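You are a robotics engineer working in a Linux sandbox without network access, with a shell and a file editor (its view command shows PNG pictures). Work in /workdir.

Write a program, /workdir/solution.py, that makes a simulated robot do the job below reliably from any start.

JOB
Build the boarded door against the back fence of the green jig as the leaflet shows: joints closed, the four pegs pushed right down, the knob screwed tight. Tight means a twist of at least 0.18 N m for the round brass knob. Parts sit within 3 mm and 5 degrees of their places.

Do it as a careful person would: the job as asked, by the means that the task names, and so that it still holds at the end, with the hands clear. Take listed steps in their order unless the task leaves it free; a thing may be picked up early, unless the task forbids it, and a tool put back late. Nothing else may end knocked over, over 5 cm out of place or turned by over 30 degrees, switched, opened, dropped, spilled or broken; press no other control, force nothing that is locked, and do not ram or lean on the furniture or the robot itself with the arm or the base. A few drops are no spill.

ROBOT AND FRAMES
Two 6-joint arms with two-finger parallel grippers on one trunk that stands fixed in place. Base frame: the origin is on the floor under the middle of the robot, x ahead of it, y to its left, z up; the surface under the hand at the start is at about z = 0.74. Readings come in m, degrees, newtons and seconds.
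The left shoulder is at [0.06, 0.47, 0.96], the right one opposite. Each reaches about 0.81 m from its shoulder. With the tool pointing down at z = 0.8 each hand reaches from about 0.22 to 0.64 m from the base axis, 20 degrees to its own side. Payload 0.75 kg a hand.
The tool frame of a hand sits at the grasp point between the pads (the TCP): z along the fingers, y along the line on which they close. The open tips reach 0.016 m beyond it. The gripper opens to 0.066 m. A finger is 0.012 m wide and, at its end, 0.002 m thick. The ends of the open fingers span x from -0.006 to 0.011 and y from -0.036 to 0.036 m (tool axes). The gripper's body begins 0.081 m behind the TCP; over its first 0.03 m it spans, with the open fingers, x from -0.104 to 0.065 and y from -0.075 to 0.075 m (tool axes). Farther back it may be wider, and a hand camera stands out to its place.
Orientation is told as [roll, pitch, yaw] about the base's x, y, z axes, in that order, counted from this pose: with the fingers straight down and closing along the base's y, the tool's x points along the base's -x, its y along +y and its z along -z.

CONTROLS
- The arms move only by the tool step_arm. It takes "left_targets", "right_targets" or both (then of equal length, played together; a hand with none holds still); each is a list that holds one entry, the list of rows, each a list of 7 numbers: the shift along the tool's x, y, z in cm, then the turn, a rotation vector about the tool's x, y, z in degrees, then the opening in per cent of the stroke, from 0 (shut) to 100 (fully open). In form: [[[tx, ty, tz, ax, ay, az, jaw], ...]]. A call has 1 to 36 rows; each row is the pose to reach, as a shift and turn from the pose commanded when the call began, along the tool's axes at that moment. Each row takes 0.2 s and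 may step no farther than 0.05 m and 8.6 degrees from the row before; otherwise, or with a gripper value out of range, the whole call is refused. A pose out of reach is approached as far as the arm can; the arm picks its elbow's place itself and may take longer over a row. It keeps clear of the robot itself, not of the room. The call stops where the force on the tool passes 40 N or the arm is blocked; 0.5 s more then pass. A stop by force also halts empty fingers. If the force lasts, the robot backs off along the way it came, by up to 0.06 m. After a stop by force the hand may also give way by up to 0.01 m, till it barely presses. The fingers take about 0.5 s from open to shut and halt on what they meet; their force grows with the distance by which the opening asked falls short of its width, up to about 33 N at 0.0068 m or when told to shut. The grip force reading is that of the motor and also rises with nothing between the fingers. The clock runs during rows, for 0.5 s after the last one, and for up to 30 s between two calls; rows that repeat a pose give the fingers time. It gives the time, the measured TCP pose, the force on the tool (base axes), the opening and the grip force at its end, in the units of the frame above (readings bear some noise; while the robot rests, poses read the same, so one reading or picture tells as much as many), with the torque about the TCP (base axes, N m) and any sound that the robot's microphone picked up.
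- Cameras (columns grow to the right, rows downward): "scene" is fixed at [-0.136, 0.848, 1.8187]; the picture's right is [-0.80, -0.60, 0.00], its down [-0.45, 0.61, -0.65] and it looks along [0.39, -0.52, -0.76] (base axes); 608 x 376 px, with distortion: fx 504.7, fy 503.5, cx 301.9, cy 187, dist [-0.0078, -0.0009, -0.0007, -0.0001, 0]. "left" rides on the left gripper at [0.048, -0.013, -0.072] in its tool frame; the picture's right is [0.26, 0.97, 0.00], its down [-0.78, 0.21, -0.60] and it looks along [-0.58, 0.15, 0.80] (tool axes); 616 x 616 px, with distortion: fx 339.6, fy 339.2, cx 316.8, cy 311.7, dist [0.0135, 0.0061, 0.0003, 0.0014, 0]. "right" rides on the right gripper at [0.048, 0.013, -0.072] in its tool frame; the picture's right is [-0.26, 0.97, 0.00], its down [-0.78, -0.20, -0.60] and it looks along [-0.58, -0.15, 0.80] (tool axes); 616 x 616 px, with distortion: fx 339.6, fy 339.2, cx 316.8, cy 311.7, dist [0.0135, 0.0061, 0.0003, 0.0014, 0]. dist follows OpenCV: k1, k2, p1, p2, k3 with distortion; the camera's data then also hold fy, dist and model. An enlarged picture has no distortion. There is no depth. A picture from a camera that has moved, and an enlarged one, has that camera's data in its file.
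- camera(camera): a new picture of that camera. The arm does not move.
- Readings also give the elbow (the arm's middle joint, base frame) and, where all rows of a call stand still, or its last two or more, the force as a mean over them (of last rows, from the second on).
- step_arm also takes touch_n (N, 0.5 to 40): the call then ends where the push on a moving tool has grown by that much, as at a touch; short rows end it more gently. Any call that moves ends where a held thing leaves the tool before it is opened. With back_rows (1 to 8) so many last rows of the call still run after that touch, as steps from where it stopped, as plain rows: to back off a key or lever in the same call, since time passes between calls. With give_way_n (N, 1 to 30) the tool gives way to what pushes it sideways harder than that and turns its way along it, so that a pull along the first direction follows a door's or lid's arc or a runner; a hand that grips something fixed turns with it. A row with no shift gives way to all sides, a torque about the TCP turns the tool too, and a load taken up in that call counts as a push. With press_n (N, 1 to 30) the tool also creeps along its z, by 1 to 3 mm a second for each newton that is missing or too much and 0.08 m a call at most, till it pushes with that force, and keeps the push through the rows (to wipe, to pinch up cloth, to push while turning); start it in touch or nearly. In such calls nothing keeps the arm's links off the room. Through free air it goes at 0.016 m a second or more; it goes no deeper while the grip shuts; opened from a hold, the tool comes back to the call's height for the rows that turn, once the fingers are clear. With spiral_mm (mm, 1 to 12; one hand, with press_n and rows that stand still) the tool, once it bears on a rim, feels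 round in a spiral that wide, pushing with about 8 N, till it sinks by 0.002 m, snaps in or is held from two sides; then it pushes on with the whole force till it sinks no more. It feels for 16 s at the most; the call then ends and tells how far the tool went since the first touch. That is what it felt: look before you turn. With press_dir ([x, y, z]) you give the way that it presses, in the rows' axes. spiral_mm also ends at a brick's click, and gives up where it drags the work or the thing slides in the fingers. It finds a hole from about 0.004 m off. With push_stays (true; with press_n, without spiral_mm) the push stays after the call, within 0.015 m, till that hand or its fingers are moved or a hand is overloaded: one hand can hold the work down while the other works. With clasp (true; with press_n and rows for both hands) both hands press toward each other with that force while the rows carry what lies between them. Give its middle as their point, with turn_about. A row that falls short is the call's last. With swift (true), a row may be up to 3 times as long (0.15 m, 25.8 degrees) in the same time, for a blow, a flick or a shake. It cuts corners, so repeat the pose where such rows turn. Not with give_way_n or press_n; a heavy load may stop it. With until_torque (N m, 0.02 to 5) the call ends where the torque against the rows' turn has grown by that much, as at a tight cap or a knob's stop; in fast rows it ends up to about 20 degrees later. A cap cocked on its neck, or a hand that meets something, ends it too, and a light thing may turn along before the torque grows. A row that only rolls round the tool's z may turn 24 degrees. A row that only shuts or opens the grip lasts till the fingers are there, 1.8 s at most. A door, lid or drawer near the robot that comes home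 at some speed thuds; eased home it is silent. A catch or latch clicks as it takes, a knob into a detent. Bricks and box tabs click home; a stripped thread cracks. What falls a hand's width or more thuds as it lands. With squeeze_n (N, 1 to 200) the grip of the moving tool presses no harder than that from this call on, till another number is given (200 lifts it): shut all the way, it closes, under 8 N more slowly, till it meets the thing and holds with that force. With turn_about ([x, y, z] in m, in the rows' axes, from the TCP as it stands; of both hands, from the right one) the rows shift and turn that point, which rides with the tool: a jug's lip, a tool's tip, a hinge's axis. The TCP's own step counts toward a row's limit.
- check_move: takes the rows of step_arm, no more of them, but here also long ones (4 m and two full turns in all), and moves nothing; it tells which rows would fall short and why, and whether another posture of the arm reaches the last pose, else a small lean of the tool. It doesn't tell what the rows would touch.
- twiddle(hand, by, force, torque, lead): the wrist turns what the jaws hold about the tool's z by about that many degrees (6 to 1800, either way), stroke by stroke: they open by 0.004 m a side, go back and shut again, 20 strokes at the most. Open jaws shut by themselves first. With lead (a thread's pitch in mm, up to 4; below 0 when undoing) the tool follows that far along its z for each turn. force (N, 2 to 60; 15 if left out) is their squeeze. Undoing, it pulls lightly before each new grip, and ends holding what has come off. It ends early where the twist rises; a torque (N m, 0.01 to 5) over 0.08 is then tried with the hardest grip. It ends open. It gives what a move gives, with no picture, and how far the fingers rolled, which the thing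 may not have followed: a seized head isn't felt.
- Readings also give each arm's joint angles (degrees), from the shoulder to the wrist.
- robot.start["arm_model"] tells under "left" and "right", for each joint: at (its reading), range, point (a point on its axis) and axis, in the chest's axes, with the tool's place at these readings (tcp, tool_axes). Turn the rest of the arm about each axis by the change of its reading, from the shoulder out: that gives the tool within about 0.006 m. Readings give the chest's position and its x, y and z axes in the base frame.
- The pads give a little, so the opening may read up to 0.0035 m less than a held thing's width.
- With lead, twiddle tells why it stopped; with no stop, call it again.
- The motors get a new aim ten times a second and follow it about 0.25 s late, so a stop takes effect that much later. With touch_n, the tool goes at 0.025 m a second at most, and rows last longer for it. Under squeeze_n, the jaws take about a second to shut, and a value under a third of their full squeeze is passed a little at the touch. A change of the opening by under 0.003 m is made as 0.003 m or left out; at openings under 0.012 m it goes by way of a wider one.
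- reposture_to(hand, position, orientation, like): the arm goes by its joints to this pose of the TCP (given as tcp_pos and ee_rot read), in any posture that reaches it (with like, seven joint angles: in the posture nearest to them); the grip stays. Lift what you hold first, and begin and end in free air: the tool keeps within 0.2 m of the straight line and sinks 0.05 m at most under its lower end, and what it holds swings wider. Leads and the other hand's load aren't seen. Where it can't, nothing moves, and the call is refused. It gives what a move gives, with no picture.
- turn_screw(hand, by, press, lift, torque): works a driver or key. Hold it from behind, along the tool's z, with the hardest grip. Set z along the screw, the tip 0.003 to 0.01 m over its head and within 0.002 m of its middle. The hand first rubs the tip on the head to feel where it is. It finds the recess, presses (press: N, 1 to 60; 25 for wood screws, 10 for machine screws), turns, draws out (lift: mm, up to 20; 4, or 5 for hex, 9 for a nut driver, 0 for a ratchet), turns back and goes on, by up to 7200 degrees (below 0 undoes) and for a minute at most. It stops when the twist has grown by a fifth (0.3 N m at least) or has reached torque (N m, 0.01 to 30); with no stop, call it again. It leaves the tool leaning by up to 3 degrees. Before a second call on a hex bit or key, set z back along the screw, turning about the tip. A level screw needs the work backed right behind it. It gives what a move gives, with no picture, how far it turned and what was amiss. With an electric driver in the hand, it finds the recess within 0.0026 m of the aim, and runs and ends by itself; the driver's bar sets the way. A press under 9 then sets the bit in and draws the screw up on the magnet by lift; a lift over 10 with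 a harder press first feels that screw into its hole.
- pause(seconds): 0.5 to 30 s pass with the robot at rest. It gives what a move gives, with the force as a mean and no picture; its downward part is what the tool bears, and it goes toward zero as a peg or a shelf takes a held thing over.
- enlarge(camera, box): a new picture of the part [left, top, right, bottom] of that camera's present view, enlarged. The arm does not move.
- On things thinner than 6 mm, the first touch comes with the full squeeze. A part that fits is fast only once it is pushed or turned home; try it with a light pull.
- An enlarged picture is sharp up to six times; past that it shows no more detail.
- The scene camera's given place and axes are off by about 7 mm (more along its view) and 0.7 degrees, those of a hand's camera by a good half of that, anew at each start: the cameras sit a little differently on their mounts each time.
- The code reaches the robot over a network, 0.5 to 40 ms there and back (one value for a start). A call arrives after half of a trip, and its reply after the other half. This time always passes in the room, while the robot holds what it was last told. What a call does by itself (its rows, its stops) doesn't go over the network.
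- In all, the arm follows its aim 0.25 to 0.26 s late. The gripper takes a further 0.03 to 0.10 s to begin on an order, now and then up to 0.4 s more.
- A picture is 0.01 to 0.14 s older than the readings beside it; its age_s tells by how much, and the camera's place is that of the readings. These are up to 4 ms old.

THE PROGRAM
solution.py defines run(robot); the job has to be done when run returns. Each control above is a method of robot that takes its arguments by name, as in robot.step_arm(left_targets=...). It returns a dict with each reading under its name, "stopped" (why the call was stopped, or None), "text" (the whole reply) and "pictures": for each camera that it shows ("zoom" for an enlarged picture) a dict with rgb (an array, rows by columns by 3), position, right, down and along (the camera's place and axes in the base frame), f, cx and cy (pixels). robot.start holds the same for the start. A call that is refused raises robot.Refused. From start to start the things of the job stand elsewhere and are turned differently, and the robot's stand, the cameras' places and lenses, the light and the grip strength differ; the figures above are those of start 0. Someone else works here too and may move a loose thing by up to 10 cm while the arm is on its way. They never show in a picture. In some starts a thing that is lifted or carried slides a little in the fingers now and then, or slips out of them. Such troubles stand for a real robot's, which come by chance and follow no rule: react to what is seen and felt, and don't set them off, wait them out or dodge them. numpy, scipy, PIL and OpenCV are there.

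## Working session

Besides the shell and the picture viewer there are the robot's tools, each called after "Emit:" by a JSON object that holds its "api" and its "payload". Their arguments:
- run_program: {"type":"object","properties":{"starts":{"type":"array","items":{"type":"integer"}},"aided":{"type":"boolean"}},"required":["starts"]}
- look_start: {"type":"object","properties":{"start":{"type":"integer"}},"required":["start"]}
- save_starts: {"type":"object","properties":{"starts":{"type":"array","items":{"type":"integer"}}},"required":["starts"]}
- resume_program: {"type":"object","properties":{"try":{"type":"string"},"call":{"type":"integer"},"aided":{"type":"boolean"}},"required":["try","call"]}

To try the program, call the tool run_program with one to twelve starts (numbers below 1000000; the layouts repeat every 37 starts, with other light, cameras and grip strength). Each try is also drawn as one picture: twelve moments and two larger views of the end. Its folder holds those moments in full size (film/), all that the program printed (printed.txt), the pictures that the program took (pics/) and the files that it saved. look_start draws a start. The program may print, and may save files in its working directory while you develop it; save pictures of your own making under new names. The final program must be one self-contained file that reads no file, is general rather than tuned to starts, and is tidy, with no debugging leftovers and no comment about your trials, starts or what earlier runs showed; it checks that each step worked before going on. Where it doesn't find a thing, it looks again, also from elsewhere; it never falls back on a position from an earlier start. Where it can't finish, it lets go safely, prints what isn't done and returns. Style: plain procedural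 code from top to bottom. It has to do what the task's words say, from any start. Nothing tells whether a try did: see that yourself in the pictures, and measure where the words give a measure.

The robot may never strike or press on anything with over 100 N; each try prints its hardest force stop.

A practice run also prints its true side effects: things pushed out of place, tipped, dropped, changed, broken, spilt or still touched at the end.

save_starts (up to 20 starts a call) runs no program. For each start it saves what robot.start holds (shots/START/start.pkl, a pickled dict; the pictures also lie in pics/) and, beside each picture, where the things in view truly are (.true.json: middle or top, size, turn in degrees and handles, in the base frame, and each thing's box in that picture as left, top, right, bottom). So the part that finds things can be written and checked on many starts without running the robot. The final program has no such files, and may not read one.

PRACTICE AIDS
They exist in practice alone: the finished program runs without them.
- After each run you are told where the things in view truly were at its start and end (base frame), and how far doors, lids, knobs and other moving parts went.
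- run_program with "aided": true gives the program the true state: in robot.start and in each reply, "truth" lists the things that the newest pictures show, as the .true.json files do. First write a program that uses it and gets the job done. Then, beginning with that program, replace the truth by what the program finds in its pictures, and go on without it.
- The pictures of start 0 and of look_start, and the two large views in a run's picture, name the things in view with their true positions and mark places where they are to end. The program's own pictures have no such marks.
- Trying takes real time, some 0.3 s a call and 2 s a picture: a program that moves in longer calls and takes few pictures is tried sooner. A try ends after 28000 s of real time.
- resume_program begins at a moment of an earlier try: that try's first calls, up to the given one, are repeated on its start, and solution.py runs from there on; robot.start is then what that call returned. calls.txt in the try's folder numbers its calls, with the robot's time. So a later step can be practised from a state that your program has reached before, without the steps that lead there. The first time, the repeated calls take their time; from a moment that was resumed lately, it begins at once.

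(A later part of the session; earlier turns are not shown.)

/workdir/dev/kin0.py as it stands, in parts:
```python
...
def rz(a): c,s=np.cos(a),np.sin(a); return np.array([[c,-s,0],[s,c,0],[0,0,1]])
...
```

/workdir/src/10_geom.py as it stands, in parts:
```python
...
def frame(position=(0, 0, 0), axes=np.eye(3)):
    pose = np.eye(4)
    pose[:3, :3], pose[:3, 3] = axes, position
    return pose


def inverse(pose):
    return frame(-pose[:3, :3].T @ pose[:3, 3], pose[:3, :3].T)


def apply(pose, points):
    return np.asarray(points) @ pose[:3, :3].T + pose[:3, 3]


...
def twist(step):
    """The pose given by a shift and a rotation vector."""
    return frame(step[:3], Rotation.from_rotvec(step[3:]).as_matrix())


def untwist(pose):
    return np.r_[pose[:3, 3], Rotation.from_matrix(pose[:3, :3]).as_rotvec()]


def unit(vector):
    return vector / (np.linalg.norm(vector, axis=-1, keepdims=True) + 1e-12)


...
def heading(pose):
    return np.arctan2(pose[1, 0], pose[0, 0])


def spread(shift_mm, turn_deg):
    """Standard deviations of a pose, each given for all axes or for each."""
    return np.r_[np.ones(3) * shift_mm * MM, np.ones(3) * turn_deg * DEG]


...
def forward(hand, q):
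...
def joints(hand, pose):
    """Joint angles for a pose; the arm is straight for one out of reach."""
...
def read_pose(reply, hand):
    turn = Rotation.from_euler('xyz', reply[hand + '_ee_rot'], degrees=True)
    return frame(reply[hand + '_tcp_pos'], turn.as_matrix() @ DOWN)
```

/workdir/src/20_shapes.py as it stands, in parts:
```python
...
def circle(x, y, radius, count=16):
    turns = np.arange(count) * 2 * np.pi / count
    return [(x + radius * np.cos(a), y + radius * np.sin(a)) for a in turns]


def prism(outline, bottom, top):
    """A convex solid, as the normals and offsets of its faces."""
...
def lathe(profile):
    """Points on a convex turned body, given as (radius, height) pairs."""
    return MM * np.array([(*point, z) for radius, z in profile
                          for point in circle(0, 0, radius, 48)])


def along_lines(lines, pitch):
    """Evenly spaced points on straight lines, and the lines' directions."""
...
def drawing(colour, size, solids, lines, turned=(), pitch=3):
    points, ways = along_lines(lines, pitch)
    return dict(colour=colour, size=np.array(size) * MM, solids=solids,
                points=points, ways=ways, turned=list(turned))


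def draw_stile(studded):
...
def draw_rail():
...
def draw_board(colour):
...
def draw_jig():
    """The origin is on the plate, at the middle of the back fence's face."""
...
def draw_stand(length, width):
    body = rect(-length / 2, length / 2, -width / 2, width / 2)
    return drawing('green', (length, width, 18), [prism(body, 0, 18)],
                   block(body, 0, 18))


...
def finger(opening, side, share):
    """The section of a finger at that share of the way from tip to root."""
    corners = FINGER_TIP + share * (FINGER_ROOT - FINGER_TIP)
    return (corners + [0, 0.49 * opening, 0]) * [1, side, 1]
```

```bash
cd /workdir && cat > src/30_filter.py <<'E'
# -------------------------------------------------------- the Kalman filter
# The state comes in slots of six numbers.  An arm has four: the offsets of its
# joints, of its base and of its camera, and a flex that changes as it moves.
# A thing has one: its offset from the pose at which it was last anchored.

SLOTS = 40
FLEX = spread(1.2, 0.3)
RESTING = spread(np.array([1, 1, 0.1]), np.array([0.05, 0.05, 0.5]))
state = np.zeros(6 * SLOTS)
covariance = np.zeros((6 * SLOTS, 6 * SLOTS))
arms, things, slots = {}, {}, {}


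def slot(key):
    first = 6 * slots.setdefault(key, len(slots))
    return slice(first, first + 6)


def reset_slot(key, deviations):
    part = slot(key)
    state[part] = covariance[part] = covariance[:, part] = 0
    covariance[part, part] = np.diag(deviations ** 2)


def loosen(key, deviations):
    covariance[slot(key), slot(key)] += np.diag(deviations ** 2)


def start_arm(hand, reply):
    side = SIDE[hand]
    seen = reply['pictures'][hand]
    u, _, v = np.linalg.svd(np.c_[seen['right'], seen['down'], seen['along']])
    tool = read_pose(reply, hand)
    arms[hand] = dict(q=joints(hand, tool), flexed_at=joints(hand, tool),
                      mount=inverse(tool) @ frame(seen['position'], u @ v),
                      opening=reply[hand + '_opening'], side=side)
    reset_slot((hand, 'joints'), np.full(6, 1.5 * DEG))
    reset_slot((hand, 'base'), spread(2, 0.1))
    reset_slot((hand, 'camera'), spread(4, 0.4))
    reset_slot((hand, 'flex'), FLEX)


def let_flex(hand):
    """Forget as much of the flex as the arm's travel since then warrants."""
    arm, part = arms[hand], slot((hand, 'flex'))
    travel = np.linalg.norm((arm['q'] - arm['flexed_at']) * [1, 1, 1, .5, .5, .3])
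    keep = np.exp(-travel / (50 * DEG))
    arm['flexed_at'] = arm['q']
    state[part] *= keep
    covariance[part] *= keep
    covariance[:, part] *= keep
    loosen((hand, 'flex'), FLEX * np.sqrt(1 - keep ** 2))


def tool_pose(hand, q=None):
    """Where the tool truly is when the joints read q."""
    q = arms[hand]['q'] if q is None else q
    return (twist(state[slot((hand, 'base'))])
            @ forward(hand, q + state[slot((hand, 'joints'))])
            @ twist(state[slot((hand, 'flex'))]))


def readings_for(hand, pose):
    """What the joints read when the tool truly is at this pose."""
    bare = (inverse(twist(state[slot((hand, 'base'))])) @ pose
            @ inverse(twist(state[slot((hand, 'flex'))])))
    return joints(hand, bare) - state[slot((hand, 'joints'))]


def mount(hand):
    return arms[hand]['mount'] @ twist(state[slot((hand, 'camera'))])


def camera_pose(hand, q=None):
    return tool_pose(hand, q) @ mount(hand)


def anchor(name, pose, deviations, held_by=None):
    """Say where a thing is; a held one rides with the tool from now on."""
    if held_by:
        pose = inverse(tool_pose(held_by)) @ pose
    things[name] = dict(pose=pose, held_by=held_by)
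    reset_slot(name, deviations)


def pose_of(name):
    thing = things[name]
    pose = thing['pose'] @ twist(state[slot(name)])
    return tool_pose(thing['held_by']) @ pose if thing['held_by'] else pose


def linearise(function, keys):
    """A pose that depends on the state, and its Jacobian."""
    pose, jacobian = function(), np.zeros((6, len(state)))
    for key in keys:
        for i in range(slot(key).start, slot(key).stop):
            state[i] += 1e-6
            jacobian[:, i] = untwist(inverse(pose) @ function()) / 1e-6
            state[i] -= 1e-6
    return pose, jacobian


def absorb(jacobian, information, pull):
    """Update the filter with a measured pose, given in information form."""
    shared = covariance @ jacobian.T
    gain = shared @ np.linalg.inv(np.eye(6) + information @ jacobian @ shared)
    state[:] += gain @ pull
    covariance[:] -= gain @ information @ shared.T
    covariance[:] = (covariance + covariance.T) / 2


E
cat > src/40_vision.py <<'E'
# ------------------------------------------------------------------ pictures

def hull_points(points):
    """Indices of the points, in camera axes, that make up their silhouette."""
    flat = points[:, :2] / np.maximum(points[:, 2:], 2 * MM)
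    return cv2.convexHull(flat.astype(np.float32), returnPoints=False).ravel()


def project(view, points):
    depth = np.maximum(points[..., 2:], 2 * MM)
    return points[..., :2] / depth * view['focal'] + view['centre']


def lookup(image, pixels):
    """The image's values at these pixels; zero outside it."""
    flat = pixels.reshape(-1, 2).astype(np.float32)
    flat = np.resize(flat, (len(flat) // 1024 + 1, 1024, 2))
    values = cv2.remap(image, flat, None, cv2.INTER_LINEAR)
    values = values.reshape(-1, *image.shape[2:])[:pixels.size // 2]
    return values.reshape(*pixels.shape[:-1], *image.shape[2:])


def make_view(hand, picture):
    """A picture without distortion, with its gradients and its edges."""
    focal = np.array([picture['f'], picture.get('fy', picture['f'])])
    centre = np.array([picture['cx'], picture['cy']])
    lens = np.array([[focal[0], 0, centre[0]], [0, focal[1], centre[1]], [0, 0, 1]])
    size = picture['rgb'].shape[1::-1]
    maps = cv2.initUndistortRectifyMap(lens, np.array(picture.get('dist', [0.0] * 5)),
                                       None, lens, size, cv2.CV_32FC1)
    rgb = cv2.remap(picture['rgb'].astype(np.float32), *maps, cv2.INTER_CUBIC,
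                    borderMode=cv2.BORDER_REPLICATE)
    rgb = cv2.GaussianBlur(rgb, (0, 0), 0.8)
    view = dict(hand=hand, q=arms[hand]['q'], opening=arms[hand]['opening'],
                focal=focal, centre=centre, rgb=rgb,
                dx=cv2.Sobel(rgb, cv2.CV_32F, 1, 0) / 8,
                dy=cv2.Sobel(rgb, cv2.CV_32F, 0, 1) / 8)
    strongest = (view['dx'] ** 2 + view['dy'] ** 2).argmax(2)[..., None]
    dx, dy = (np.take_along_axis(view[key], strongest, 2)[..., 0] for key in ('dx', 'dy'))
    edges = cv2.Canny((16 * dx).astype(np.int16), (16 * dy).astype(np.int16),
                      30, 60, L2gradient=True) > 0
    slant = np.arctan2(dy, dx)
    view['nearness'] = np.stack([
        255 - np.minimum(255, 4 * cv2.distanceTransform(
            np.uint8(~(edges & (np.abs(np.sin(slant - k * np.pi / 8)) < 0.33))),
            cv2.DIST_L2, 3)) for k in range(8)]).astype(np.uint8)
    mask_fingers(view)
    return view


def mask_fingers(view):
    clear = np.zeros(view['rgb'].shape[:2], np.uint8)
    clear[7:-7, 7:-7] = 1
    for side in (-1, 1):
        corners = np.vstack([finger(view['opening'], side, share) for share in (0, 1.75)])
        corners = apply(inverse(mount(view['hand'])), corners)
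        outline = project(view, corners[hull_points(corners)])
        cv2.fillConvexPoly(clear, outline.round().astype(np.int32), 0)
    view['clear'] = cv2.erode(clear, np.ones((7, 7), np.uint8)).astype(np.float32)


def hidden(eye, points, scene):
    """Which points a solid of the scene hides from the eye."""
    result = np.zeros(len(points), bool)
    for shape, pose in scene:
        origin = apply(inverse(pose), eye)
        rays = apply(inverse(pose), points) - origin
        for normals, offsets in shape['solids']:
            slope = rays @ normals.T + 1e-12
            meet = (offsets - 0.2 * MM - normals @ origin) / slope
            result |= (np.where(slope < 0, meet, 0).max(1).clip(0)
                       < np.where(slope > 0, meet, 1).min(1).clip(None, 1))
    return result


def outline_of(shape, pose):
    """Edge points and their directions, for a shape at a pose in camera axes."""
    points, ways = [shape['points']], [shape['ways']]
    for body in shape['turned']:
        ring = body[hull_points(apply(pose, body))] / MM
        more = along_lines(list(zip(ring, np.roll(ring, -1, 0))), 1.5)
        points.append(more[0])
        ways.append(more[1])
    return np.vstack(points), np.vstack(ways)


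def visible_edges(view, shape, pose, scene):
    """Edge points in view, with their pixels, normals and pixel Jacobians."""
    points, ways = outline_of(shape, pose)
    seen = apply(pose, points)
    pixels = project(view, seen)
    tangents = project(view, apply(pose, points + MM * ways)) - pixels
    keep = (seen[:, 2] > 20 * MM) & (lookup(view['clear'], pixels) > 0.9)
    keep &= np.linalg.norm(tangents, axis=1) * seen[:, 2] > 0.25 * MM * view['focal'][0]
    keep[keep] = ~hidden(np.zeros(3), seen[keep], scene + [(shape, pose)])
    points, pixels, tangents = points[keep], pixels[keep], unit(tangents[keep])
    flow = np.stack([project(view, apply(pose @ twist(step), points)) - pixels
                     for step in 1e-5 * np.eye(6)], -1) / 1e-5
    return points, pixels, tangents @ [[0, 1], [-1, 0]], flow


def nearest_edges(view, pixels, normals, reach):
    """How far along each normal the picture has an edge, and how clear it is."""
    steps = np.arange(-reach - 0.5, reach + 0.6, 0.5)
    probes = pixels[:, None] + steps[:, None] * normals[:, None]
    slope = 0
    for aside in (-1.5, 0, 1.5):
        at = probes + aside * normals[:, None] @ [[0, 1], [-1, 0]]
        slope = slope + (lookup(view['dx'], at) * normals[:, None, :1]
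                         + lookup(view['dy'], at) * normals[:, None, 1:]) / 3
    slope = np.linalg.norm(slope, axis=2)
    before, peak, after = slope[:, :-2], slope[:, 1:-1], slope[:, 2:]
    merit = np.sqrt(peak) * np.exp(-1.4 * (steps[1:-1] / reach) ** 2)
    merit *= (peak >= before) & (peak > after) & (peak > 1.8)
    best = np.arange(len(pixels)), merit.argmax(1)
    before, peak, after = before[best], peak[best], after[best]
    fine = 0.25 * (before - after) / np.minimum(before - 2 * peak + after, -1e-6)
    return steps[1:-1][best[1]] + fine.clip(-1, 1), np.minimum(peak / 6, 1) * (merit[best] > 0)


def rough_fit(view, shape, pose, prior, scene):
    """The offset within the prior that brings most edges near seen ones."""
    random = np.random.default_rng(0)
    points, pixels, normals, flow = visible_edges(view, shape, pose, scene)
    if len(points) < 12:
        return np.zeros(6)
    root = np.linalg.cholesky(prior + 1e-14 * np.eye(6))
    doubt = np.linalg.norm(flow @ root, axis=(1, 2)).mean()
    if doubt < 1.2:
        return np.zeros(6)
    some = random.permutation(len(points))[:200]
    slants = np.round(np.arctan2(normals[some, 1], normals[some, 0]) * 8 / np.pi).astype(int) % 8
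    tries = random.normal(size=(3000, 6))
    for share in (0.3, 0.2, 0.12, 0.07, 0.04, 0.02):
        steps = tries @ root.T
        turns = pose[:3, :3] @ Rotation.from_rotvec(steps[:, 3:]).as_matrix()
        seen = points[some] @ turns.transpose(0, 2, 1) + apply(pose, steps[:, :3])[:, None]
        u, v = project(view, seen).round().clip(0, view['clear'].shape[0] - 1).astype(int).T
        distance = (255 - view['nearness'][slants[:, None], v, u]) / 4
        match = 1 / (1 + (distance / max(1.0, 0.6 * share * doubt)) ** 2)
        merit = np.where(view['clear'][v, u] > 0, match, 0.4).mean(0) - 0.003 * (tries ** 2).sum(1)
        best = tries[np.argsort(-merit)[:30]]
        scatter = share * random.uniform(0.2, 1.5, (900, 1)) * random.normal(size=(900, 6))
        tries = np.r_[best, np.repeat(best, 30, 0) + scatter]
    return root @ best[0]


def fine_fit(view, shape, pose, prior, scene, step):
    """Gauss-Newton fit of the edges; says also which share of them was found."""
    fit = dict(step=step, found=0.0, count=0)
    for reach in (4, 3, 2.5, 2, 1.5, 1.5):
        _, pixels, normals, flow = visible_edges(view, shape, pose @ twist(step), scene)
        if len(pixels) < 12:
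            return dict(step=step, found=0.0, count=0)
        miss, clearness = nearest_edges(view, pixels, normals, reach)
        slope = np.einsum('ni,nij->nj', normals, flow)
        change = np.zeros(6)
        for _ in range(3):
            weight = clearness / (1 + ((miss - slope @ change) / (0.3 * reach)) ** 2)
            weight *= min(1, 40 / len(miss)) / 0.5 ** 2
            information = slope.T @ (slope * weight[:, None])
            pull = slope.T @ (weight * (miss + slope @ step))
            change = np.linalg.solve(np.eye(6) + prior @ information, prior @ pull) - step
        step = step + change
        found = np.mean((np.abs(miss - slope @ change) < 0.9) & (clearness > 0))
        fit = dict(step=step, found=found, count=len(miss), information=information, pull=pull)
    fit['surprise'] = step @ np.linalg.solve(prior + 1e-14 * np.eye(6), step)
    return fit


def scene_in(view, without=None):
    """The known things, with their poses in the axes of the view's camera."""
    to_camera = inverse(camera_pose(view['hand'], view['q']))
    return [(SHAPES[name], to_camera @ pose_of(name)) for name in things if name != without]


def measure(view, name):
    """Fit a known thing to a view, without touching the filter."""
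    hand = view['hand']
    keys = [name, (hand, 'camera')] + [(arm, key) for key in ('joints', 'base', 'flex')
                                       for arm in {hand, things[name]['held_by'] or hand}]
    pose, jacobian = linearise(
        lambda: inverse(camera_pose(hand, view['q'])) @ pose_of(name), keys)
    prior = jacobian @ covariance @ jacobian.T
    scene = scene_in(view, name)
    step = rough_fit(view, SHAPES[name], pose, prior, scene)
    return dict(fine_fit(view, SHAPES[name], pose, prior, scene, step), jacobian=jacobian)


def track(view, name, enough=0.55):
    """Correct the filter by what a view shows of a thing, if it is there."""
    fit = measure(view, name)
    good = fit['found'] >= enough and fit['surprise'] < 40
    if good:
        absorb(fit['jacobian'], fit['information'], fit['pull'])
    return good


def fit_fingers(view):
    """Find how the camera sits on the hand from the fingers' silhouettes."""
    hand = view['hand']
    for _ in range(2):
        pose, jacobian = linearise(lambda: inverse(mount(hand)), [(hand, 'camera')])
        lines = []
        for side in (-1, 1):
            tip, root = (finger(view['opening'], side, share) for share in (0, 0.6))
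            ring = list(hull_points(apply(pose, np.r_[tip, root])))
            lines += [np.r_[tip, root][[a, b]] / MM for a, b in zip(ring, ring[1:] + ring[:1])
                      if min(a, b) < 4]
        shape = drawing('black', (0, 0, 0), [], lines, pitch=1)
        whole = dict(view, clear=np.ones_like(view['clear']))
        prior = jacobian @ covariance @ jacobian.T
        fit = fine_fit(whole, shape, pose, prior, [], rough_fit(whole, shape, pose, prior, []))
        if fit['found'] > 0.75:
            absorb(jacobian, fit['information'], fit['pull'])
    mask_fingers(view)
    return fit['found'] > 0.75


E
cat >> src/20_shapes.py <<'E'
PEGS = ('peg 1', 'peg 2', 'peg 3', 'peg 4')
PEG = drawing('dark', (10, 10, 36), [prism(circle(0, 0, 4.6, 8), 1, 35)], [],
              [lathe([(4, 0), (5, 1), (5, 35), (4, 36)])])
SHAPES = {
    'jig': draw_jig(),
    'plain stile': draw_stile(False), 'studded stile': draw_stile(True),
    'left rail': draw_rail(), 'right rail': draw_rail(),
    'first pale board': draw_board('pale'), 'dark board': draw_board('dark'),
    'last pale board': draw_board('pale'),
    'peg block': draw_stand(136, 40), 'knob block': draw_stand(116, 48),
    **{name: PEG for name in PEGS},
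}


E
cat > dev/lib.py <<'E'
import glob,pickle,sys,time,os
for _f in sorted(glob.glob('/workdir/src/*.py')): exec(compile(open(_f).read(),_f,'exec'))
np.set_printoptions(precision=2,suppress=True,linewidth=170)
def overlay(view,names=None,scale=1.5,mask=True):
    im=cv2.resize(view['rgb'].clip(0,255).astype(np.uint8),None,fx=scale,fy=scale,interpolation=cv2.INTER_CUBIC)
    for n in names or things:
        C=inverse(camera_pose(view['hand'],view['q']))@pose_of(n)
        _,px,_,_=visible_edges(view,SHAPES[n],C,scene_in(view,n))
        for u,v in (px+.5)*scale-.5: cv2.circle(im,(int(u*16),int(v*16)),10,(255,0,255),-1,cv2.LINE_AA,4)
    if mask:
        cs,_=cv2.findContours(cv2.resize(view['clear'],None,fx=scale,fy=scale).astype(np.uint8),cv2.RETR_LIST,cv2.CHAIN_APPROX_NONE); cv2.drawContours(im,cs,-1,(0,255,255),1)
    return im[::-1,::-1]
def sheet(ims,cols,out,size=None):
    ims=[cv2.resize(np.ascontiguousarray(i),(size,size*i.shape[0]//i.shape[1]),interpolation=cv2.INTER_AREA) if size else i for i in ims]
    ims+= [np.zeros_like(ims[0])]*(-len(ims)%cols)
    cv2.imwrite(out,np.vstack([np.hstack(ims[i:i+cols]) for i in range(0,len(ims),cols)])[...,::-1])
def reset():
    state[:]=0; covariance[:]=0; arms.clear(); things.clear(); slots.clear()
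def truth_poses(truth):
    out={}; pegs=list(PEGS)
    for t in truth:
        c=np.array(t['centre']); y=t['yaw']*DEG; n=t['name']; p=np.r_[c[:2],t['foot_top_z'][0]]
        if n=='plain stile': out[n]=frame(p,rz(y+np.pi))
        elif n=='studded stile': out[n]=frame(p,rz(y))
        elif n=='door rail': out['left rail' if 'left rail' not in out and (c[1]>0.05) else 'right rail']=frame(p,rz(y-np.pi/2))
        elif n=='dark door board': out['dark board']=frame(p,rz(y))
        elif n=='pale door board': out['first pale board' if c[1]>0.05 else 'last pale board']=frame(p,rz(y))
        elif n in('peg block','knob block'): out[n]=frame(p,rz(y))
        elif n=='walnut peg' and t['tilt']==0: out[pegs.pop(0)]=frame(p)
        elif n=='brass knob rose' and 'rose' in SHAPES: out['rose']=frame(p)
        elif n=='round brass knob' and 'knob' in SHAPES: out['knob']=frame(p)
    return out
def all_truth(d):
    T={}
    for e in d['log']:
        for t in e['r'].get('truth',[]): T[(t['name'],tuple(t['centre']))]=t
    return list(T.values())
def load_view(e):
    h=e['h']; arms[h]['q']=joints(h,read_pose(e['r'],h)); arms[h]['opening']=e['r'][h+'_opening']; let_flex(h)
    return make_view(h,e['pic'])
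E
cat > dev/t1.py <<'E'
exec(open('/workdir/dev/lib.py').read())
J=pickle.load(open('dev/jigs.pkl','rb'))
for k in map(int,sys.argv[1:]):
    reset(); d=pickle.load(open(f'runs/006_start{k}/log.pkl','rb')); s=pickle.load(open(f'shots/{k}/start.pkl','rb'))
    for h in HANDS: start_arm(h,s)
    anchor('jig',frame([J[k][0],J[k][1],PLATE]),spread(np.array([15,15,.1]),np.array([.05,.05,2])))
    TP=truth_poses(all_truth(d))
    for n,T in TP.items(): anchor(n,T,spread(np.array([.5,.5,.1]),np.array([.05,.05,.4])))
    ims=[]; V=[]
    for i in (2,4,3,5,1,6,0,9,11,10,12,8,13,7):
        t=time.time(); v=load_view(d['log'][i]); t1=time.time()-t
        ok=fit_fingers(v); out=[]
        for n in things:
            f=measure(v,n)
            if f['count']>25:
                g=f['found']>.55 and f['surprise']<40 and not 'peg ' in n[:4] or n=='peg block' and f['found']>.55
                if g: absorb(f['jacobian'],f['information'],f['pull'])
                out.append(f"{''.join(w[0] for w in n.split())}:{f['found']:.2f}/{f['surprise']:.0f}")
        print(i,ok,' '.join(out),'%.1f %.1f'%(t1,time.time()-t)); ims.append(overlay(v)); V.append((v['rgb'].clip(0,255).astype(np.uint8),v['clear']>0,v['hand'],camera_pose(v['hand'])))
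    for h in HANDS: print(h,state[slot((h,'joints'))]/DEG,state[slot((h,'base'))][:3]/MM,state[slot((h,'camera'))]/spread(1,1))
    print('jig',pose_of('jig')[:3,3]*1e3,heading(pose_of('jig'))/DEG)
    pickle.dump((V,{n:pose_of(n) for n in things}),open(f'/tmp/fit{k}.pkl','wb'))
    sheet([ims[i] for i in(0,1,3,7,8,10)],3,'/tmp/a.png',660)
E
python3 dev/t1.py 1
```

```text
2 True j:0.79/12 ps:0.55/9 lr:0.60/8 fpb:0.83/13 db:0.95/0 p4:1.00/19 pb:0.84/18 0.1 0.6
4 True j:0.59/6 ps:0.23/5 ss:0.75/9 lr:0.28/3 rr:0.83/2 lpb:0.85/2 kb:0.90/1 0.0 0.4
3 True j:0.80/6 ps:0.50/7 lr:0.61/3 fpb:0.81/2 db:0.88/0 p1:0.54/17 p2:0.95/33 p3:0.95/44 pb:0.84/19 0.0 0.3
5 True j:0.79/4 ps:0.73/1 lr:0.39/6 fpb:0.76/18 db:0.64/1 p1:0.31/2 p2:0.65/3 p3:0.73/7 p4:0.56/43 pb:0.43/2 0.0 0.4
1 True j:1.00/6 ps:0.65/2 lr:0.61/2 fpb:0.79/1 db:0.76/4 p1:0.65/2 p2:1.00/48 p3:1.00/52 p4:1.00/38 pb:0.92/37 0.0 0.3
6 True ps:1.00/12 lr:0.93/1 fpb:0.84/3 db:0.62/15 p2:1.00/4 pb:0.93/12 0.0 0.2
0 True fpb:0.65/8 db:0.65/7 pb:0.92/26 0.0 0.2
9 True j:0.81/8 ss:0.64/5 rr:0.41/1 lpb:0.72/4 0.0 0.4
11 True j:0.76/3 ps:0.60/10 ss:0.81/6 lr:0.62/4 fpb:0.62/4 db:0.70/2 p1:0.56/9 p2:0.83/13 p3:0.97/25 p4:0.98/14 pb:0.96/1 0.0 0.4
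10 True j:0.92/5 ss:0.71/9 rr:0.71/5 lpb:0.77/6 kb:0.79/20 0.0 0.2
12 True j:0.72/8 ss:0.69/6 rr:0.71/1 lpb:0.86/20 kb:0.29/1 0.0 0.3
8 True j:0.90/2 ss:0.65/1 rr:0.73/1 lpb:0.56/4 kb:0.28/0 0.0 0.2
13 True j:0.96/3 ss:0.64/2 rr:0.60/1 lpb:0.87/6 kb:0.45/17 0.0 0.2
7 True rr:0.88/3 lpb:0.51/14 kb:0.84/9 0.0 0.2
left [-1.64  0.29  0.53  5.06  0.36  4.01] [ 0.99 -0.59 -0.03] [ 0.28 -1.52  7.77  0.16 -0.16  0.13]
right [-0.65 -0.41  0.14  3.25  1.24 -1.73] [-0.96 -0.45 -0.32] [ 1.23  2.52  4.57 -0.81  0.09 -0.44]
jig [586.4  -24.26 751.91] -0.10580106705459058
```

View /tmp/a.png

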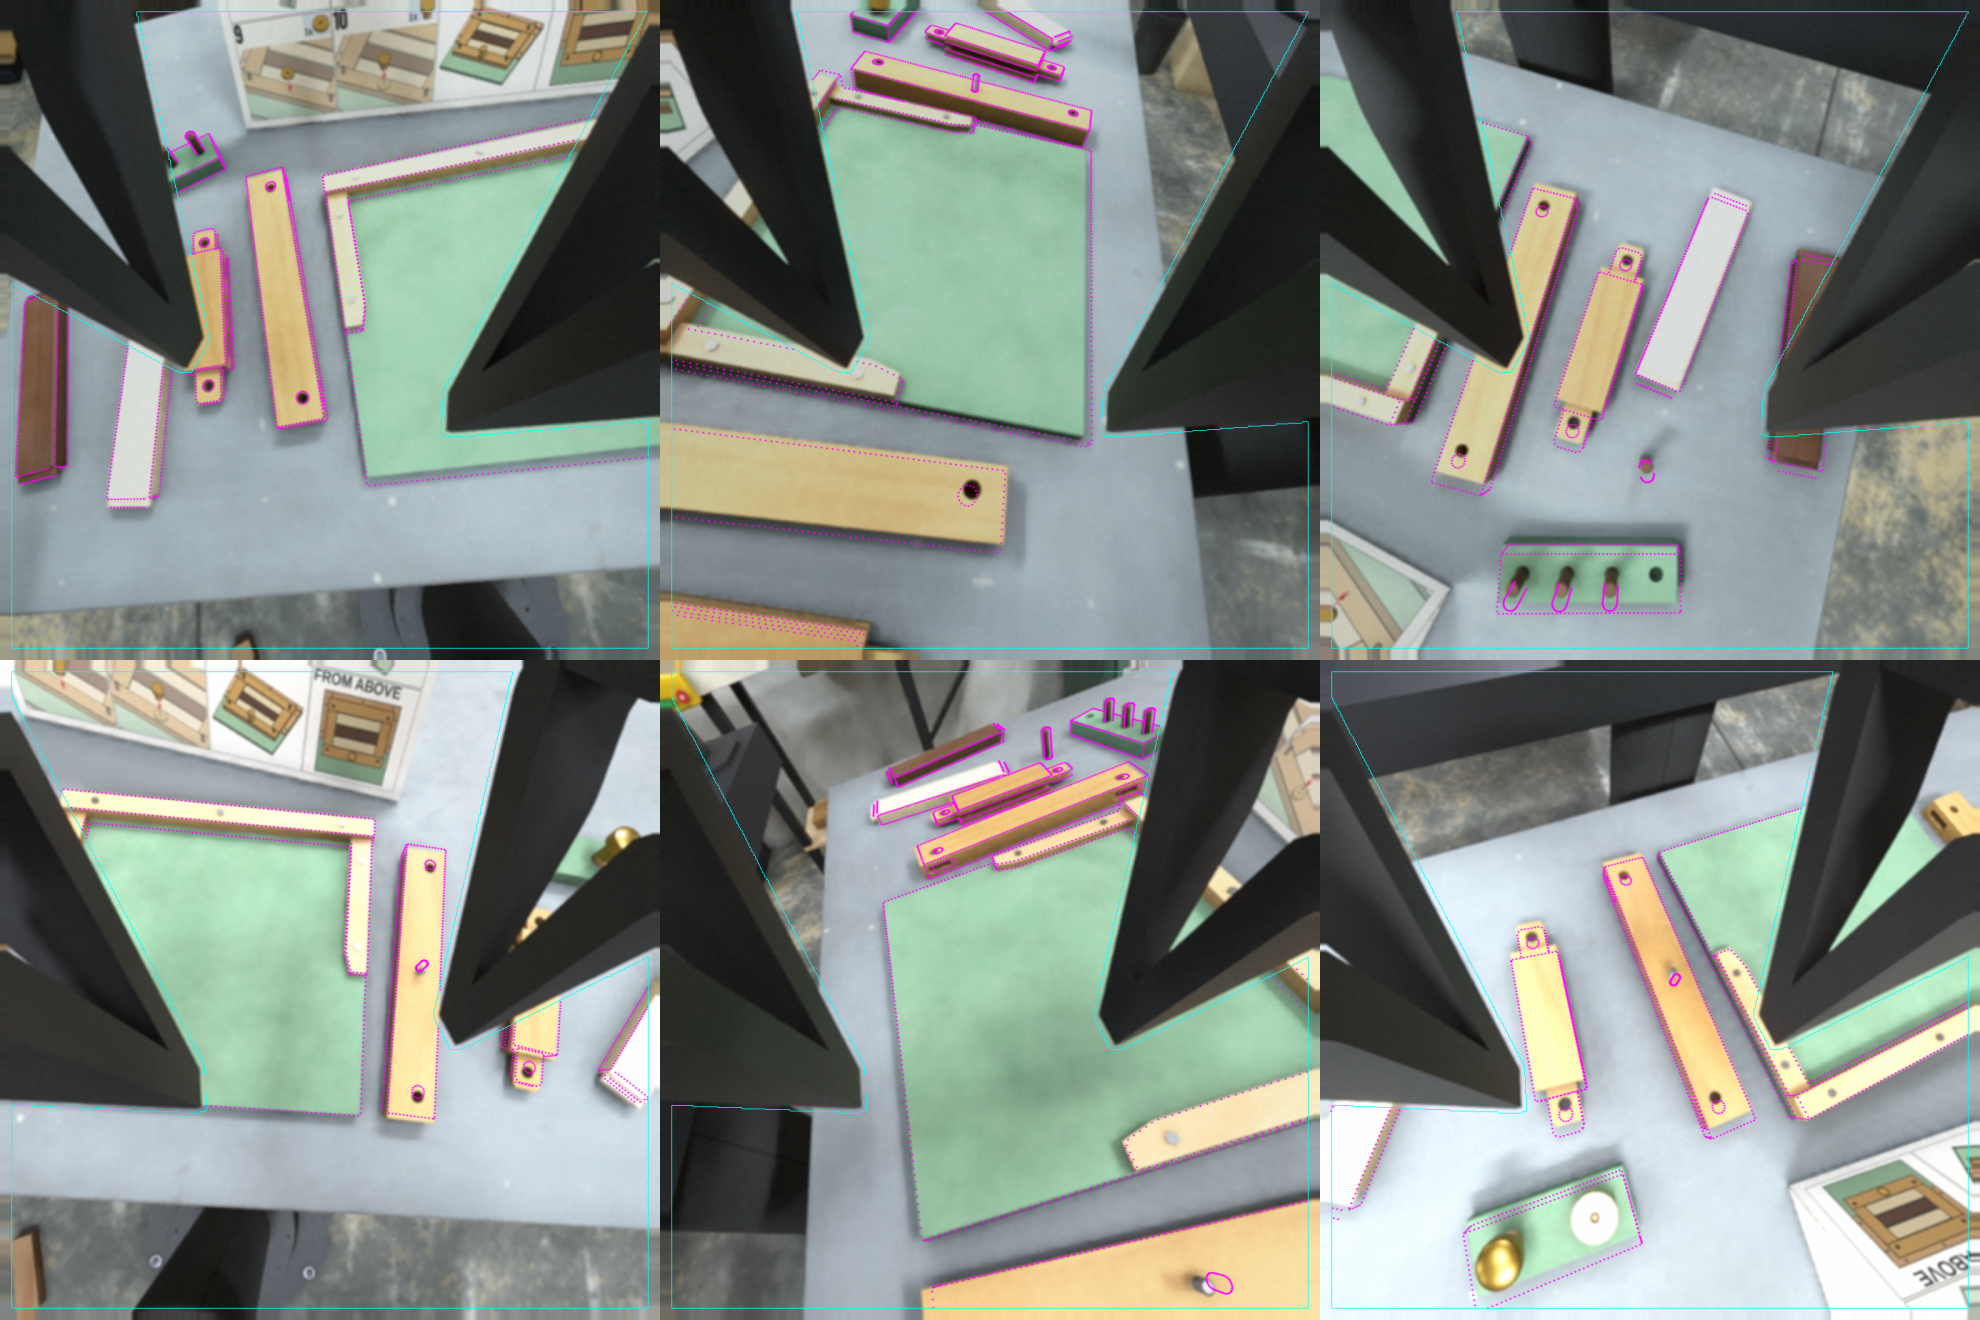

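```bash
cd /workdir && python3 dev/t1.py 2 3 5 6 7 10 11 13 16 18 19 | grep -E '^(left|right|jig)' ; cat > dev/t2.py <<'E'
exec(open('/workdir/dev/lib.py').read())
import matplotlib; matplotlib.use('Agg'); import matplotlib.pyplot as plt
rng=np.random.default_rng(0)
fig,ax=plt.subplots(2,2,figsize=(18,14)); ax=ax.ravel()
col=dict(wood='orange',pale='c',dark='brown',green='g',table='b',fence='m',peg='k')
for k in (1,2,3,5,6,7,10,11,13,16,18,19):
    V,Pz=pickle.load(open(f'/tmp/fit{k}.pkl','rb')); rows=[]
    for rgb,clear,h,C in V:
        view=dict(focal=np.array([339.6,339.2]),centre=np.array([316.8,311.7])); S={}
        def samp(P):
            X=apply(inverse(C),P); px=project(view,X); ok=(lookup(clear.astype(np.float32),px)>.99)&(X[:,2]>.05)&(np.linalg.norm(X,axis=1)<.45)
            return lookup(rgb,px)[ok].astype(float)
        for n,T in Pz.items():
            sh=SHAPES[n]; z=sh['size'][2]
            if n=='jig':
                S['green']=samp(apply(T,np.c_[rng.uniform(-.24,-.03,30),rng.uniform(-.1,.1,30),np.zeros(30)]))
                S['fence']=samp(apply(T,np.c_[np.full(20,.01),rng.uniform(-.14,.14,20),np.full(20,.02)]))
                S['table']=samp(apply(T,np.c_[np.r_[rng.uniform(-.31,-.285,60),rng.uniform(.04,.07,60)],rng.uniform(-.4,.3,120),np.full(120,-.012)]))
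            elif n in PEGS: S[n]=samp(apply(T,[[0,0,.025]]))
            elif 'block' not in n: S[n]=samp(apply(T,np.c_[rng.uniform(-.05,.05,9),np.zeros(9),np.full(9,z)]))
        rows.append((h,S))
    for h in HANDS:
        tb=[np.median(S['table'],0) for g,S in rows if g==h and len(S['table'])>10]; w=np.median([t/t[1] for t in tb],0); print(k,h,w,np.array([t[1] for t in tb]))
        for g,S in rows:
            if g!=h: continue
            for n,c in S.items():
                if len(c)<1: continue
                kind=n if n in col else 'peg' if n in PEGS else SHAPES[n]['colour']; c=np.median(c,0)+3
                for i,cc in enumerate((c,c/w)):
                    l=np.log(cc); ax[i].plot(l[0]-l[1],l[1]-l[2],'.',color=col[kind],ms=4)
                ax[2].plot(l[0]-l[2],c.mean(),'.',color=col[kind],ms=4)
                if len(S['table'])>10: ax[3].plot(l[0]-l[2],c.mean()/np.median(S['table'],0).mean(),'.',color=col[kind],ms=4)
for a in ax:a.grid()
plt.tight_layout(); plt.savefig('/tmp/a.png',dpi=90)
E
python3 dev/t2.py
```

```text
left [ 0.37 -0.38  0.3  -1.42 -0.54  1.61] [-0.88  0.66 -0.16] [-2.75  0.08 -1.26 -0.07  0.23 -0.25]
right [-0.67 -0.3  -0.05  2.07  1.12 -1.41] [ 1.25 -0.47 -0.06] [ 1.18  1.54  7.49  0.22 -0.34  0.34]
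jig [541.06 -24.71 751.79] 0.0009909796796825244
left [-0.25  0.01  0.07  1.05 -0.58  0.9 ] [-1.01 -0.07 -0.28] [ 4.16  0.85  8.31  0.14  0.03 -0.28]
right [-0.15 -0.3   0.37  0.91 -1.09  1.81] [-1.09 -0.4   0.3 ] [ 0.77 -0.1   0.52  0.29 -0.14  0.22]
jig [540.98 124.97 751.81] 0.09009021965383453
left [ 0.39  0.13 -0.34 -1.55 -0.68  0.95] [-2.35  0.66  0.24] [-2.72  0.01  7.81 -0.26 -0.19 -0.7 ]
right [-0.1  -0.25  0.12  1.21 -1.07 -2.89] [-1.42 -0.65  0.99] [-0.46  1.21  0.53 -0.14 -0.09  0.6 ]
jig [541.11 124.83 751.79] -0.014642037941403995
left [-0.36  0.07 -0.28  0.53 -1.05  3.55] [-3.08  0.11  1.36] [-1.5  -0.07 -7.77 -0.23  0.01  0.27]
right [-0.65 -0.22 -0.05  1.93  1.77 -0.94] [ 2.18 -0.88  0.87] [ 4.96 -2.05 -2.08  0.36 -0.28  0.43]
jig [541.12 -75.06 751.77] 0.0226603165500879
left [-0.18 -0.23  0.06  0.64  0.48  3.92] [ 0.58 -0.27 -0.09] [ 1.83 -2.11 -2.73 -0.38  0.31 -0.46]
right [-1.4  -0.11 -0.5   4.47 -0.42 -0.6 ] [-2.84 -0.81  0.52] [-0.66 -0.11  0.49  0.23  0.19  0.06]
jig [591.23  75.16 751.75] -0.00175060534923401
left [-0.42 -0.15 -0.23  1.19  0.84 -0.47] [ 0.83 -0.36  0.43] [ 3.   -2.75 -4.9  -0.23  0.46 -0.19]
right [-0.22  0.1  -0.31  0.21  0.56  2.22] [0.06 0.56 0.82] [ 2.28  0.27  4.9  -0.43 -0.1   0.37]
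jig [640.93  25.28 751.85] 0.024645310532860752
left [-1.53 -0.02 -0.72  2.47 -1.43  4.67] [-4.11  1.98 -3.12] [-2.32  0.24  4.49 -0.1  -0.01  0.09]
right [ 0.93  0.61 -0.93 -2.84  1.74 -2.23] [1.26 0.28 0.29] [ 4.69  1.61  3.77 -0.31 -0.16  0.46]
jig [491.46  75.02 751.97] 0.0342298390369304
left [-1.    0.46 -0.38  3.74  0.67 -1.08] [ 0.39 -1.27  0.75] [-0.42  2.99 -0.25  0.16 -0.32  0.1 ]
right [ 0.54 -0.21  0.38 -1.58 -0.7   0.73] [-0.39  0.51  0.5 ] [ 5.05  4.54 -6.66 -0.   -0.56  0.18]
jig [541.19 -25.03 751.86] -0.05442298139835608
left [ 0.95  0.07 -0.64 -2.55  2.78 -0.81] [3.11 0.77 0.49] [ 2.05  1.33  2.73 -0.   -0.   -0.33]
right [ 0.31 -0.25  0.49 -0.74 -2.34 -1.79] [-2.5   0.06 -0.3 ] [ 0.2   2.87 -1.42 -0.08 -0.13  0.31]
jig [640.65  25.06 751.92] 0.10420035701366584
left [ 0.88  0.2  -0.66 -2.34  3.    1.95] [3.16 1.07 1.13] [ 2.78 -3.58  0.05  0.12  0.54 -0.03]
right [ 0.78 -0.08  0.19 -2.32 -1.12  0.87] [-1.69  0.74  0.14] [-2.23 -2.69  4.37 -0.09 -0.22 -0.18]
jig [590.87 -24.94 751.87] -0.004989507440814376
left [-0.   -0.08 -0.29  0.14  1.37  0.23] [ 0.87 -0.3  -0.15] [ 2.01 -1.91 -3.76 -0.13  0.18  0.11]
right [ 1.04 -0.22  0.48 -3.28 -1.03  1.55] [-0.94  1.09  0.26] [ 0.2   1.92 -2.6   0.01 -0.03 -0.04]
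jig [541.18 -25.27 751.84] -0.015586963123738737Traceback (most recent call last):
  File "/workdir/dev/t2.py", line 2, in <module>
    import matplotlib; matplotlib.use('Agg'); import matplotlib.pyplot as plt
    ^^^^^^^^^^^^^^^^^
ModuleNotFoundError: No module named 'matplotlib'
```

View /tmp/a.png

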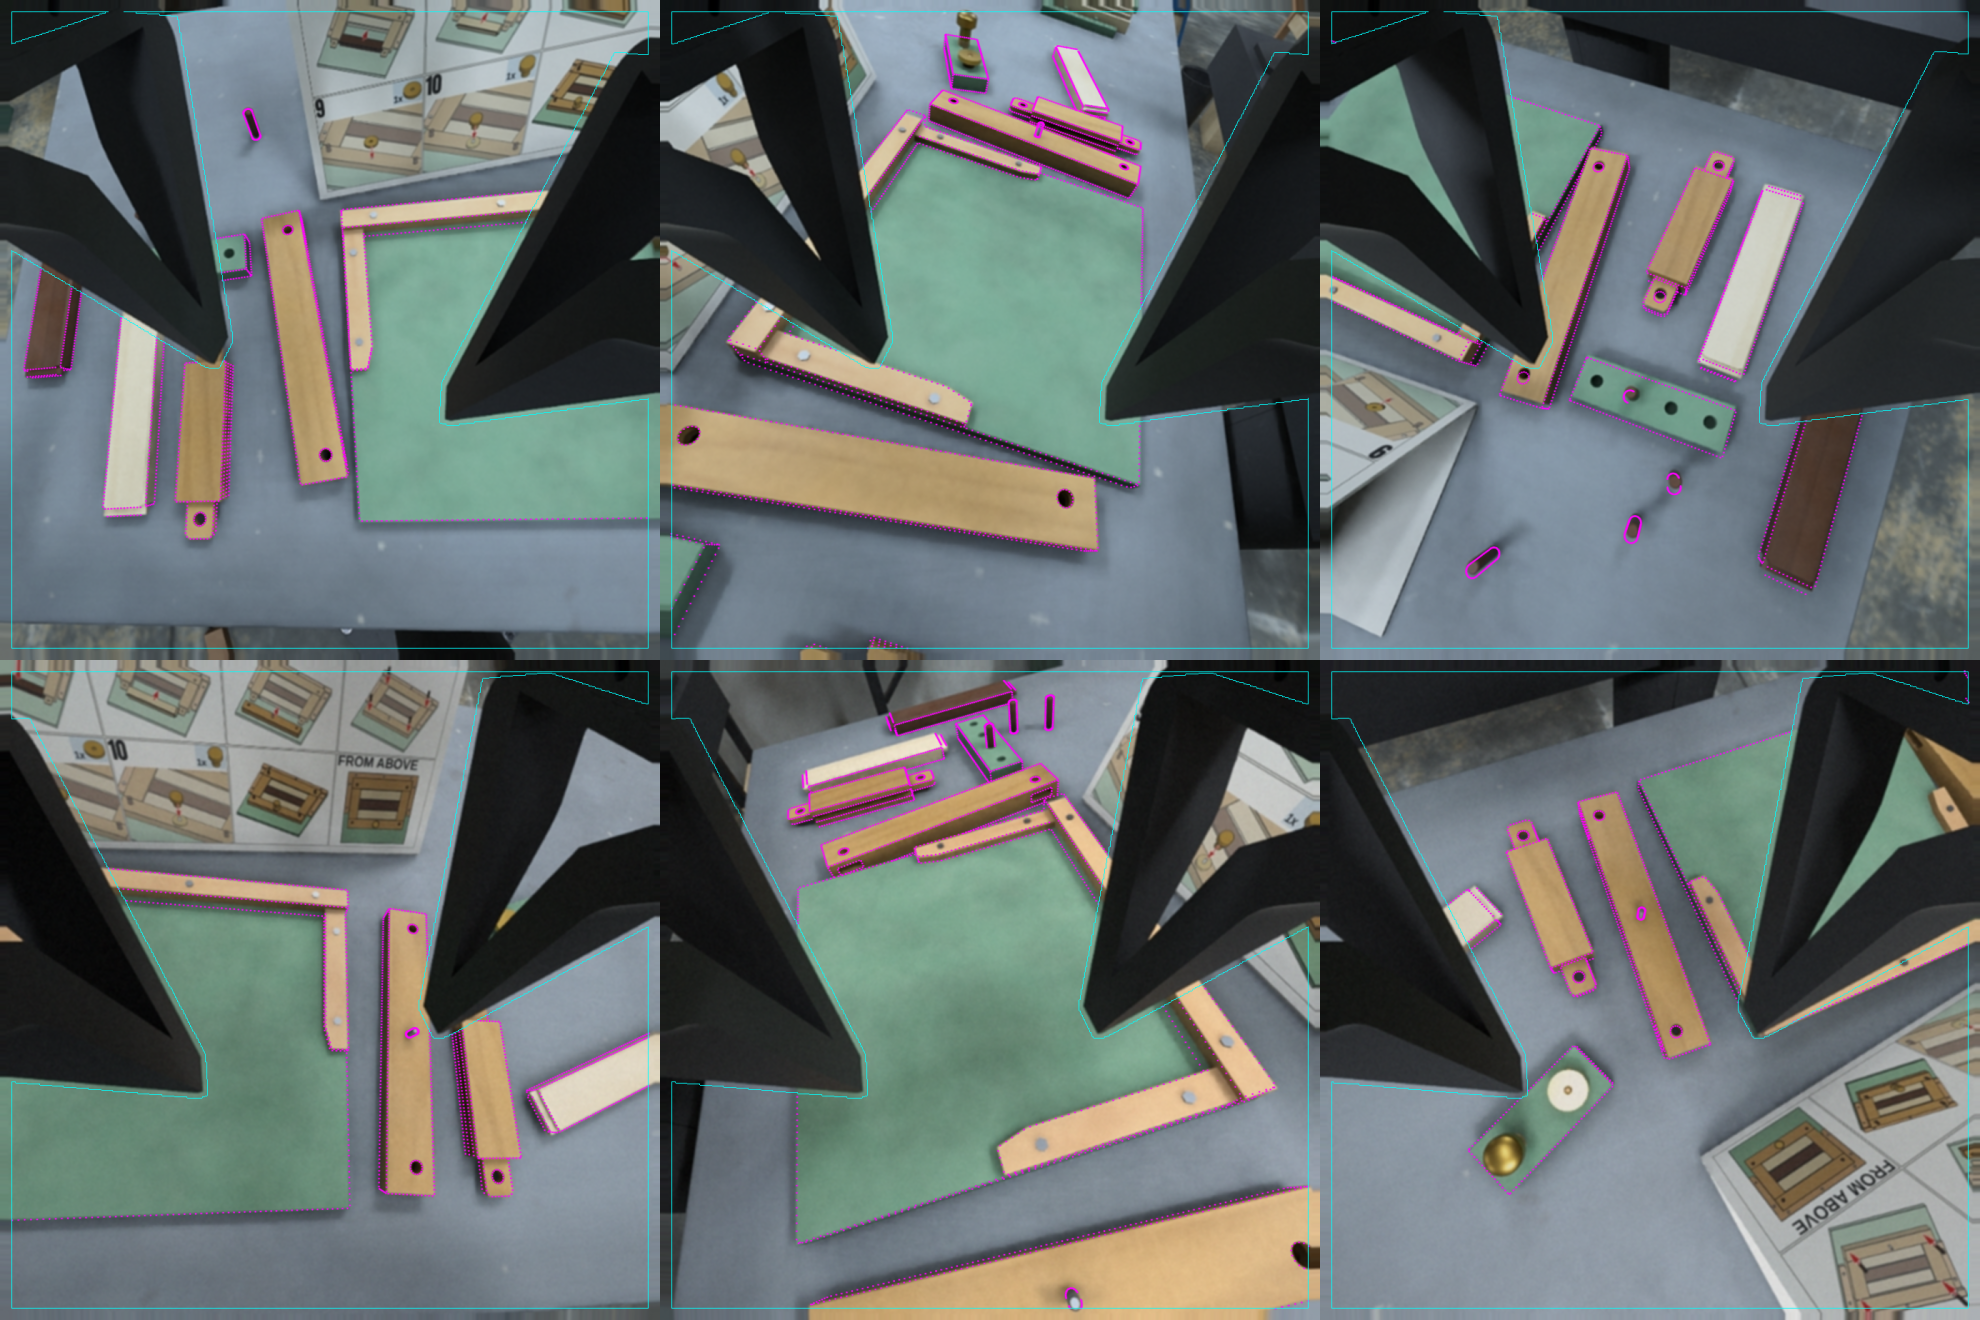

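```bash
cd /workdir && cat >> dev/lib.py <<'E'
class Plot:
    def __init__(s,x0,x1,y0,y1,dx,dy,W=800,H=600):
        s.r=(x0,x1,y0,y1); s.W,s.H=W,H; s.im=np.full((H,W,3),255,np.uint8)
        for x in np.arange(np.ceil(x0/dx)*dx,x1,dx): u,_=s.p(x,y0); cv2.line(s.im,(u,0),(u,H),(220,220,220)); cv2.putText(s.im,'%g'%round(x,3),(u,H-4),0,.4,(0,0,0))
        for y in np.arange(np.ceil(y0/dy)*dy,y1,dy): _,v=s.p(x0,y); cv2.line(s.im,(0,v),(W,v),(220,220,220)); cv2.putText(s.im,'%g'%round(y,3),(2,v),0,.4,(0,0,0))
    def p(s,x,y): x0,x1,y0,y1=s.r; return int((x-x0)/(x1-x0)*s.W),int((y1-y)/(y1-y0)*s.H)
    def dot(s,x,y,c=(0,0,0),r=2): cv2.circle(s.im,s.p(x,y),r,c,-1)
E
python3 - <<'E'
s=open('/workdir/dev/t2.py').read()
s=s.replace("import matplotlib; matplotlib.use('Agg'); import matplotlib.pyplot as plt\n","").replace("fig,ax=plt.subplots(2,2,figsize=(18,14)); ax=ax.ravel()","ax=[Plot(-.6,.8,-.3,.8,.1,.1),Plot(-.6,.8,-.3,.8,.1,.1),Plot(-.4,1.3,0,260,.1,20),Plot(-.4,1.3,0,2.2,.1,.2)]")
s=s.replace("col=dict(wood='orange',pale='c',dark='brown',green='g',table='b',fence='m',peg='k')","col=dict(wood=(255,150,0),pale=(0,200,200),dark=(150,60,30),green=(0,180,0),table=(0,0,255),fence=(255,0,255),peg=(0,0,0))")
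s=s.replace(".plot(",".dot(").replace("'.',color=col[kind],ms=4","col[kind]").replace("for a in ax:a.grid()\nplt.tight_layout(); plt.savefig('/tmp/a.png',dpi=90)","sheet([a.im for a in ax],2,'/tmp/a.png')")
open('/workdir/dev/t2.py','w').write(s)
E
python3 dev/t2.py
```

```text
1 left [0.92 1.   1.04] [182.  173.  183.5 183.5 187. ]
1 right [0.94 1.   1.04] [202.  185.  179.  207.  187.  208.5 228. ]
2 left [0.99 1.   0.97] [178.  188.  178.5 181.  168.5]
2 right [1.04 1.   0.95] [162.  140.  152.5 140.  156.  169. ]
3 left [0.88 1.   1.04] [175.  173.5 151.  159.  163.5 156. ]
3 right [0.97 1.   1.  ] [157. 160. 152. 165. 168.]
5 left [0.93 1.   1.  ] [202.  217.  174.5 179.  214. ]
5 right [0.9  1.   1.01] [173. 202. 183. 188. 204.]
6 left [0.92 1.   1.05] [185. 174. 172. 191.]
6 right [0.97 1.   0.98] [155.  139.  153.5 155.  175.  185.  162.5]
7 left [0.94 1.   0.97] [187.  180.  154.5 186.  178.5 172. ]
7 right [0.95 1.   0.98] [166.  142.5 162.  152.  161. ]
10 left [1.   1.   0.96] [205.  213.  193.  178.5 203.  176.5]
10 right [0.93 1.   0.99] [178. 173. 182. 153. 155. 195.]
11 left [0.99 1.   0.96] [202.  192.  185.5 197.  215.5]
11 right [0.97 1.   0.87] [212. 203. 212. 196.]
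13 left [1.   1.   0.91] [152.  156.  136.5 156. ]
13 right [0.93 1.   0.97] [167.  155.5 176.5 168.5 182. ]
16 left [0.92 1.   1.01] [177.  217.5 175.  208.  206.  195. ]
16 right [0.96 1.   1.  ] [179.5 162.  170.5 160.  162.5 172. ]
18 left [0.91 1.   1.02] [213.  197.  180.5 199.  199. ]
18 right [0.92 1.   0.97] [167.5 159.  155.  160.  159.  173.  195.5]
19 left [0.89 1.   1.1 ] [131. 127. 110. 136. 120.]
19 right [0.92 1.   1.07] [114.5 116.5 116.  124.  130.5]
```

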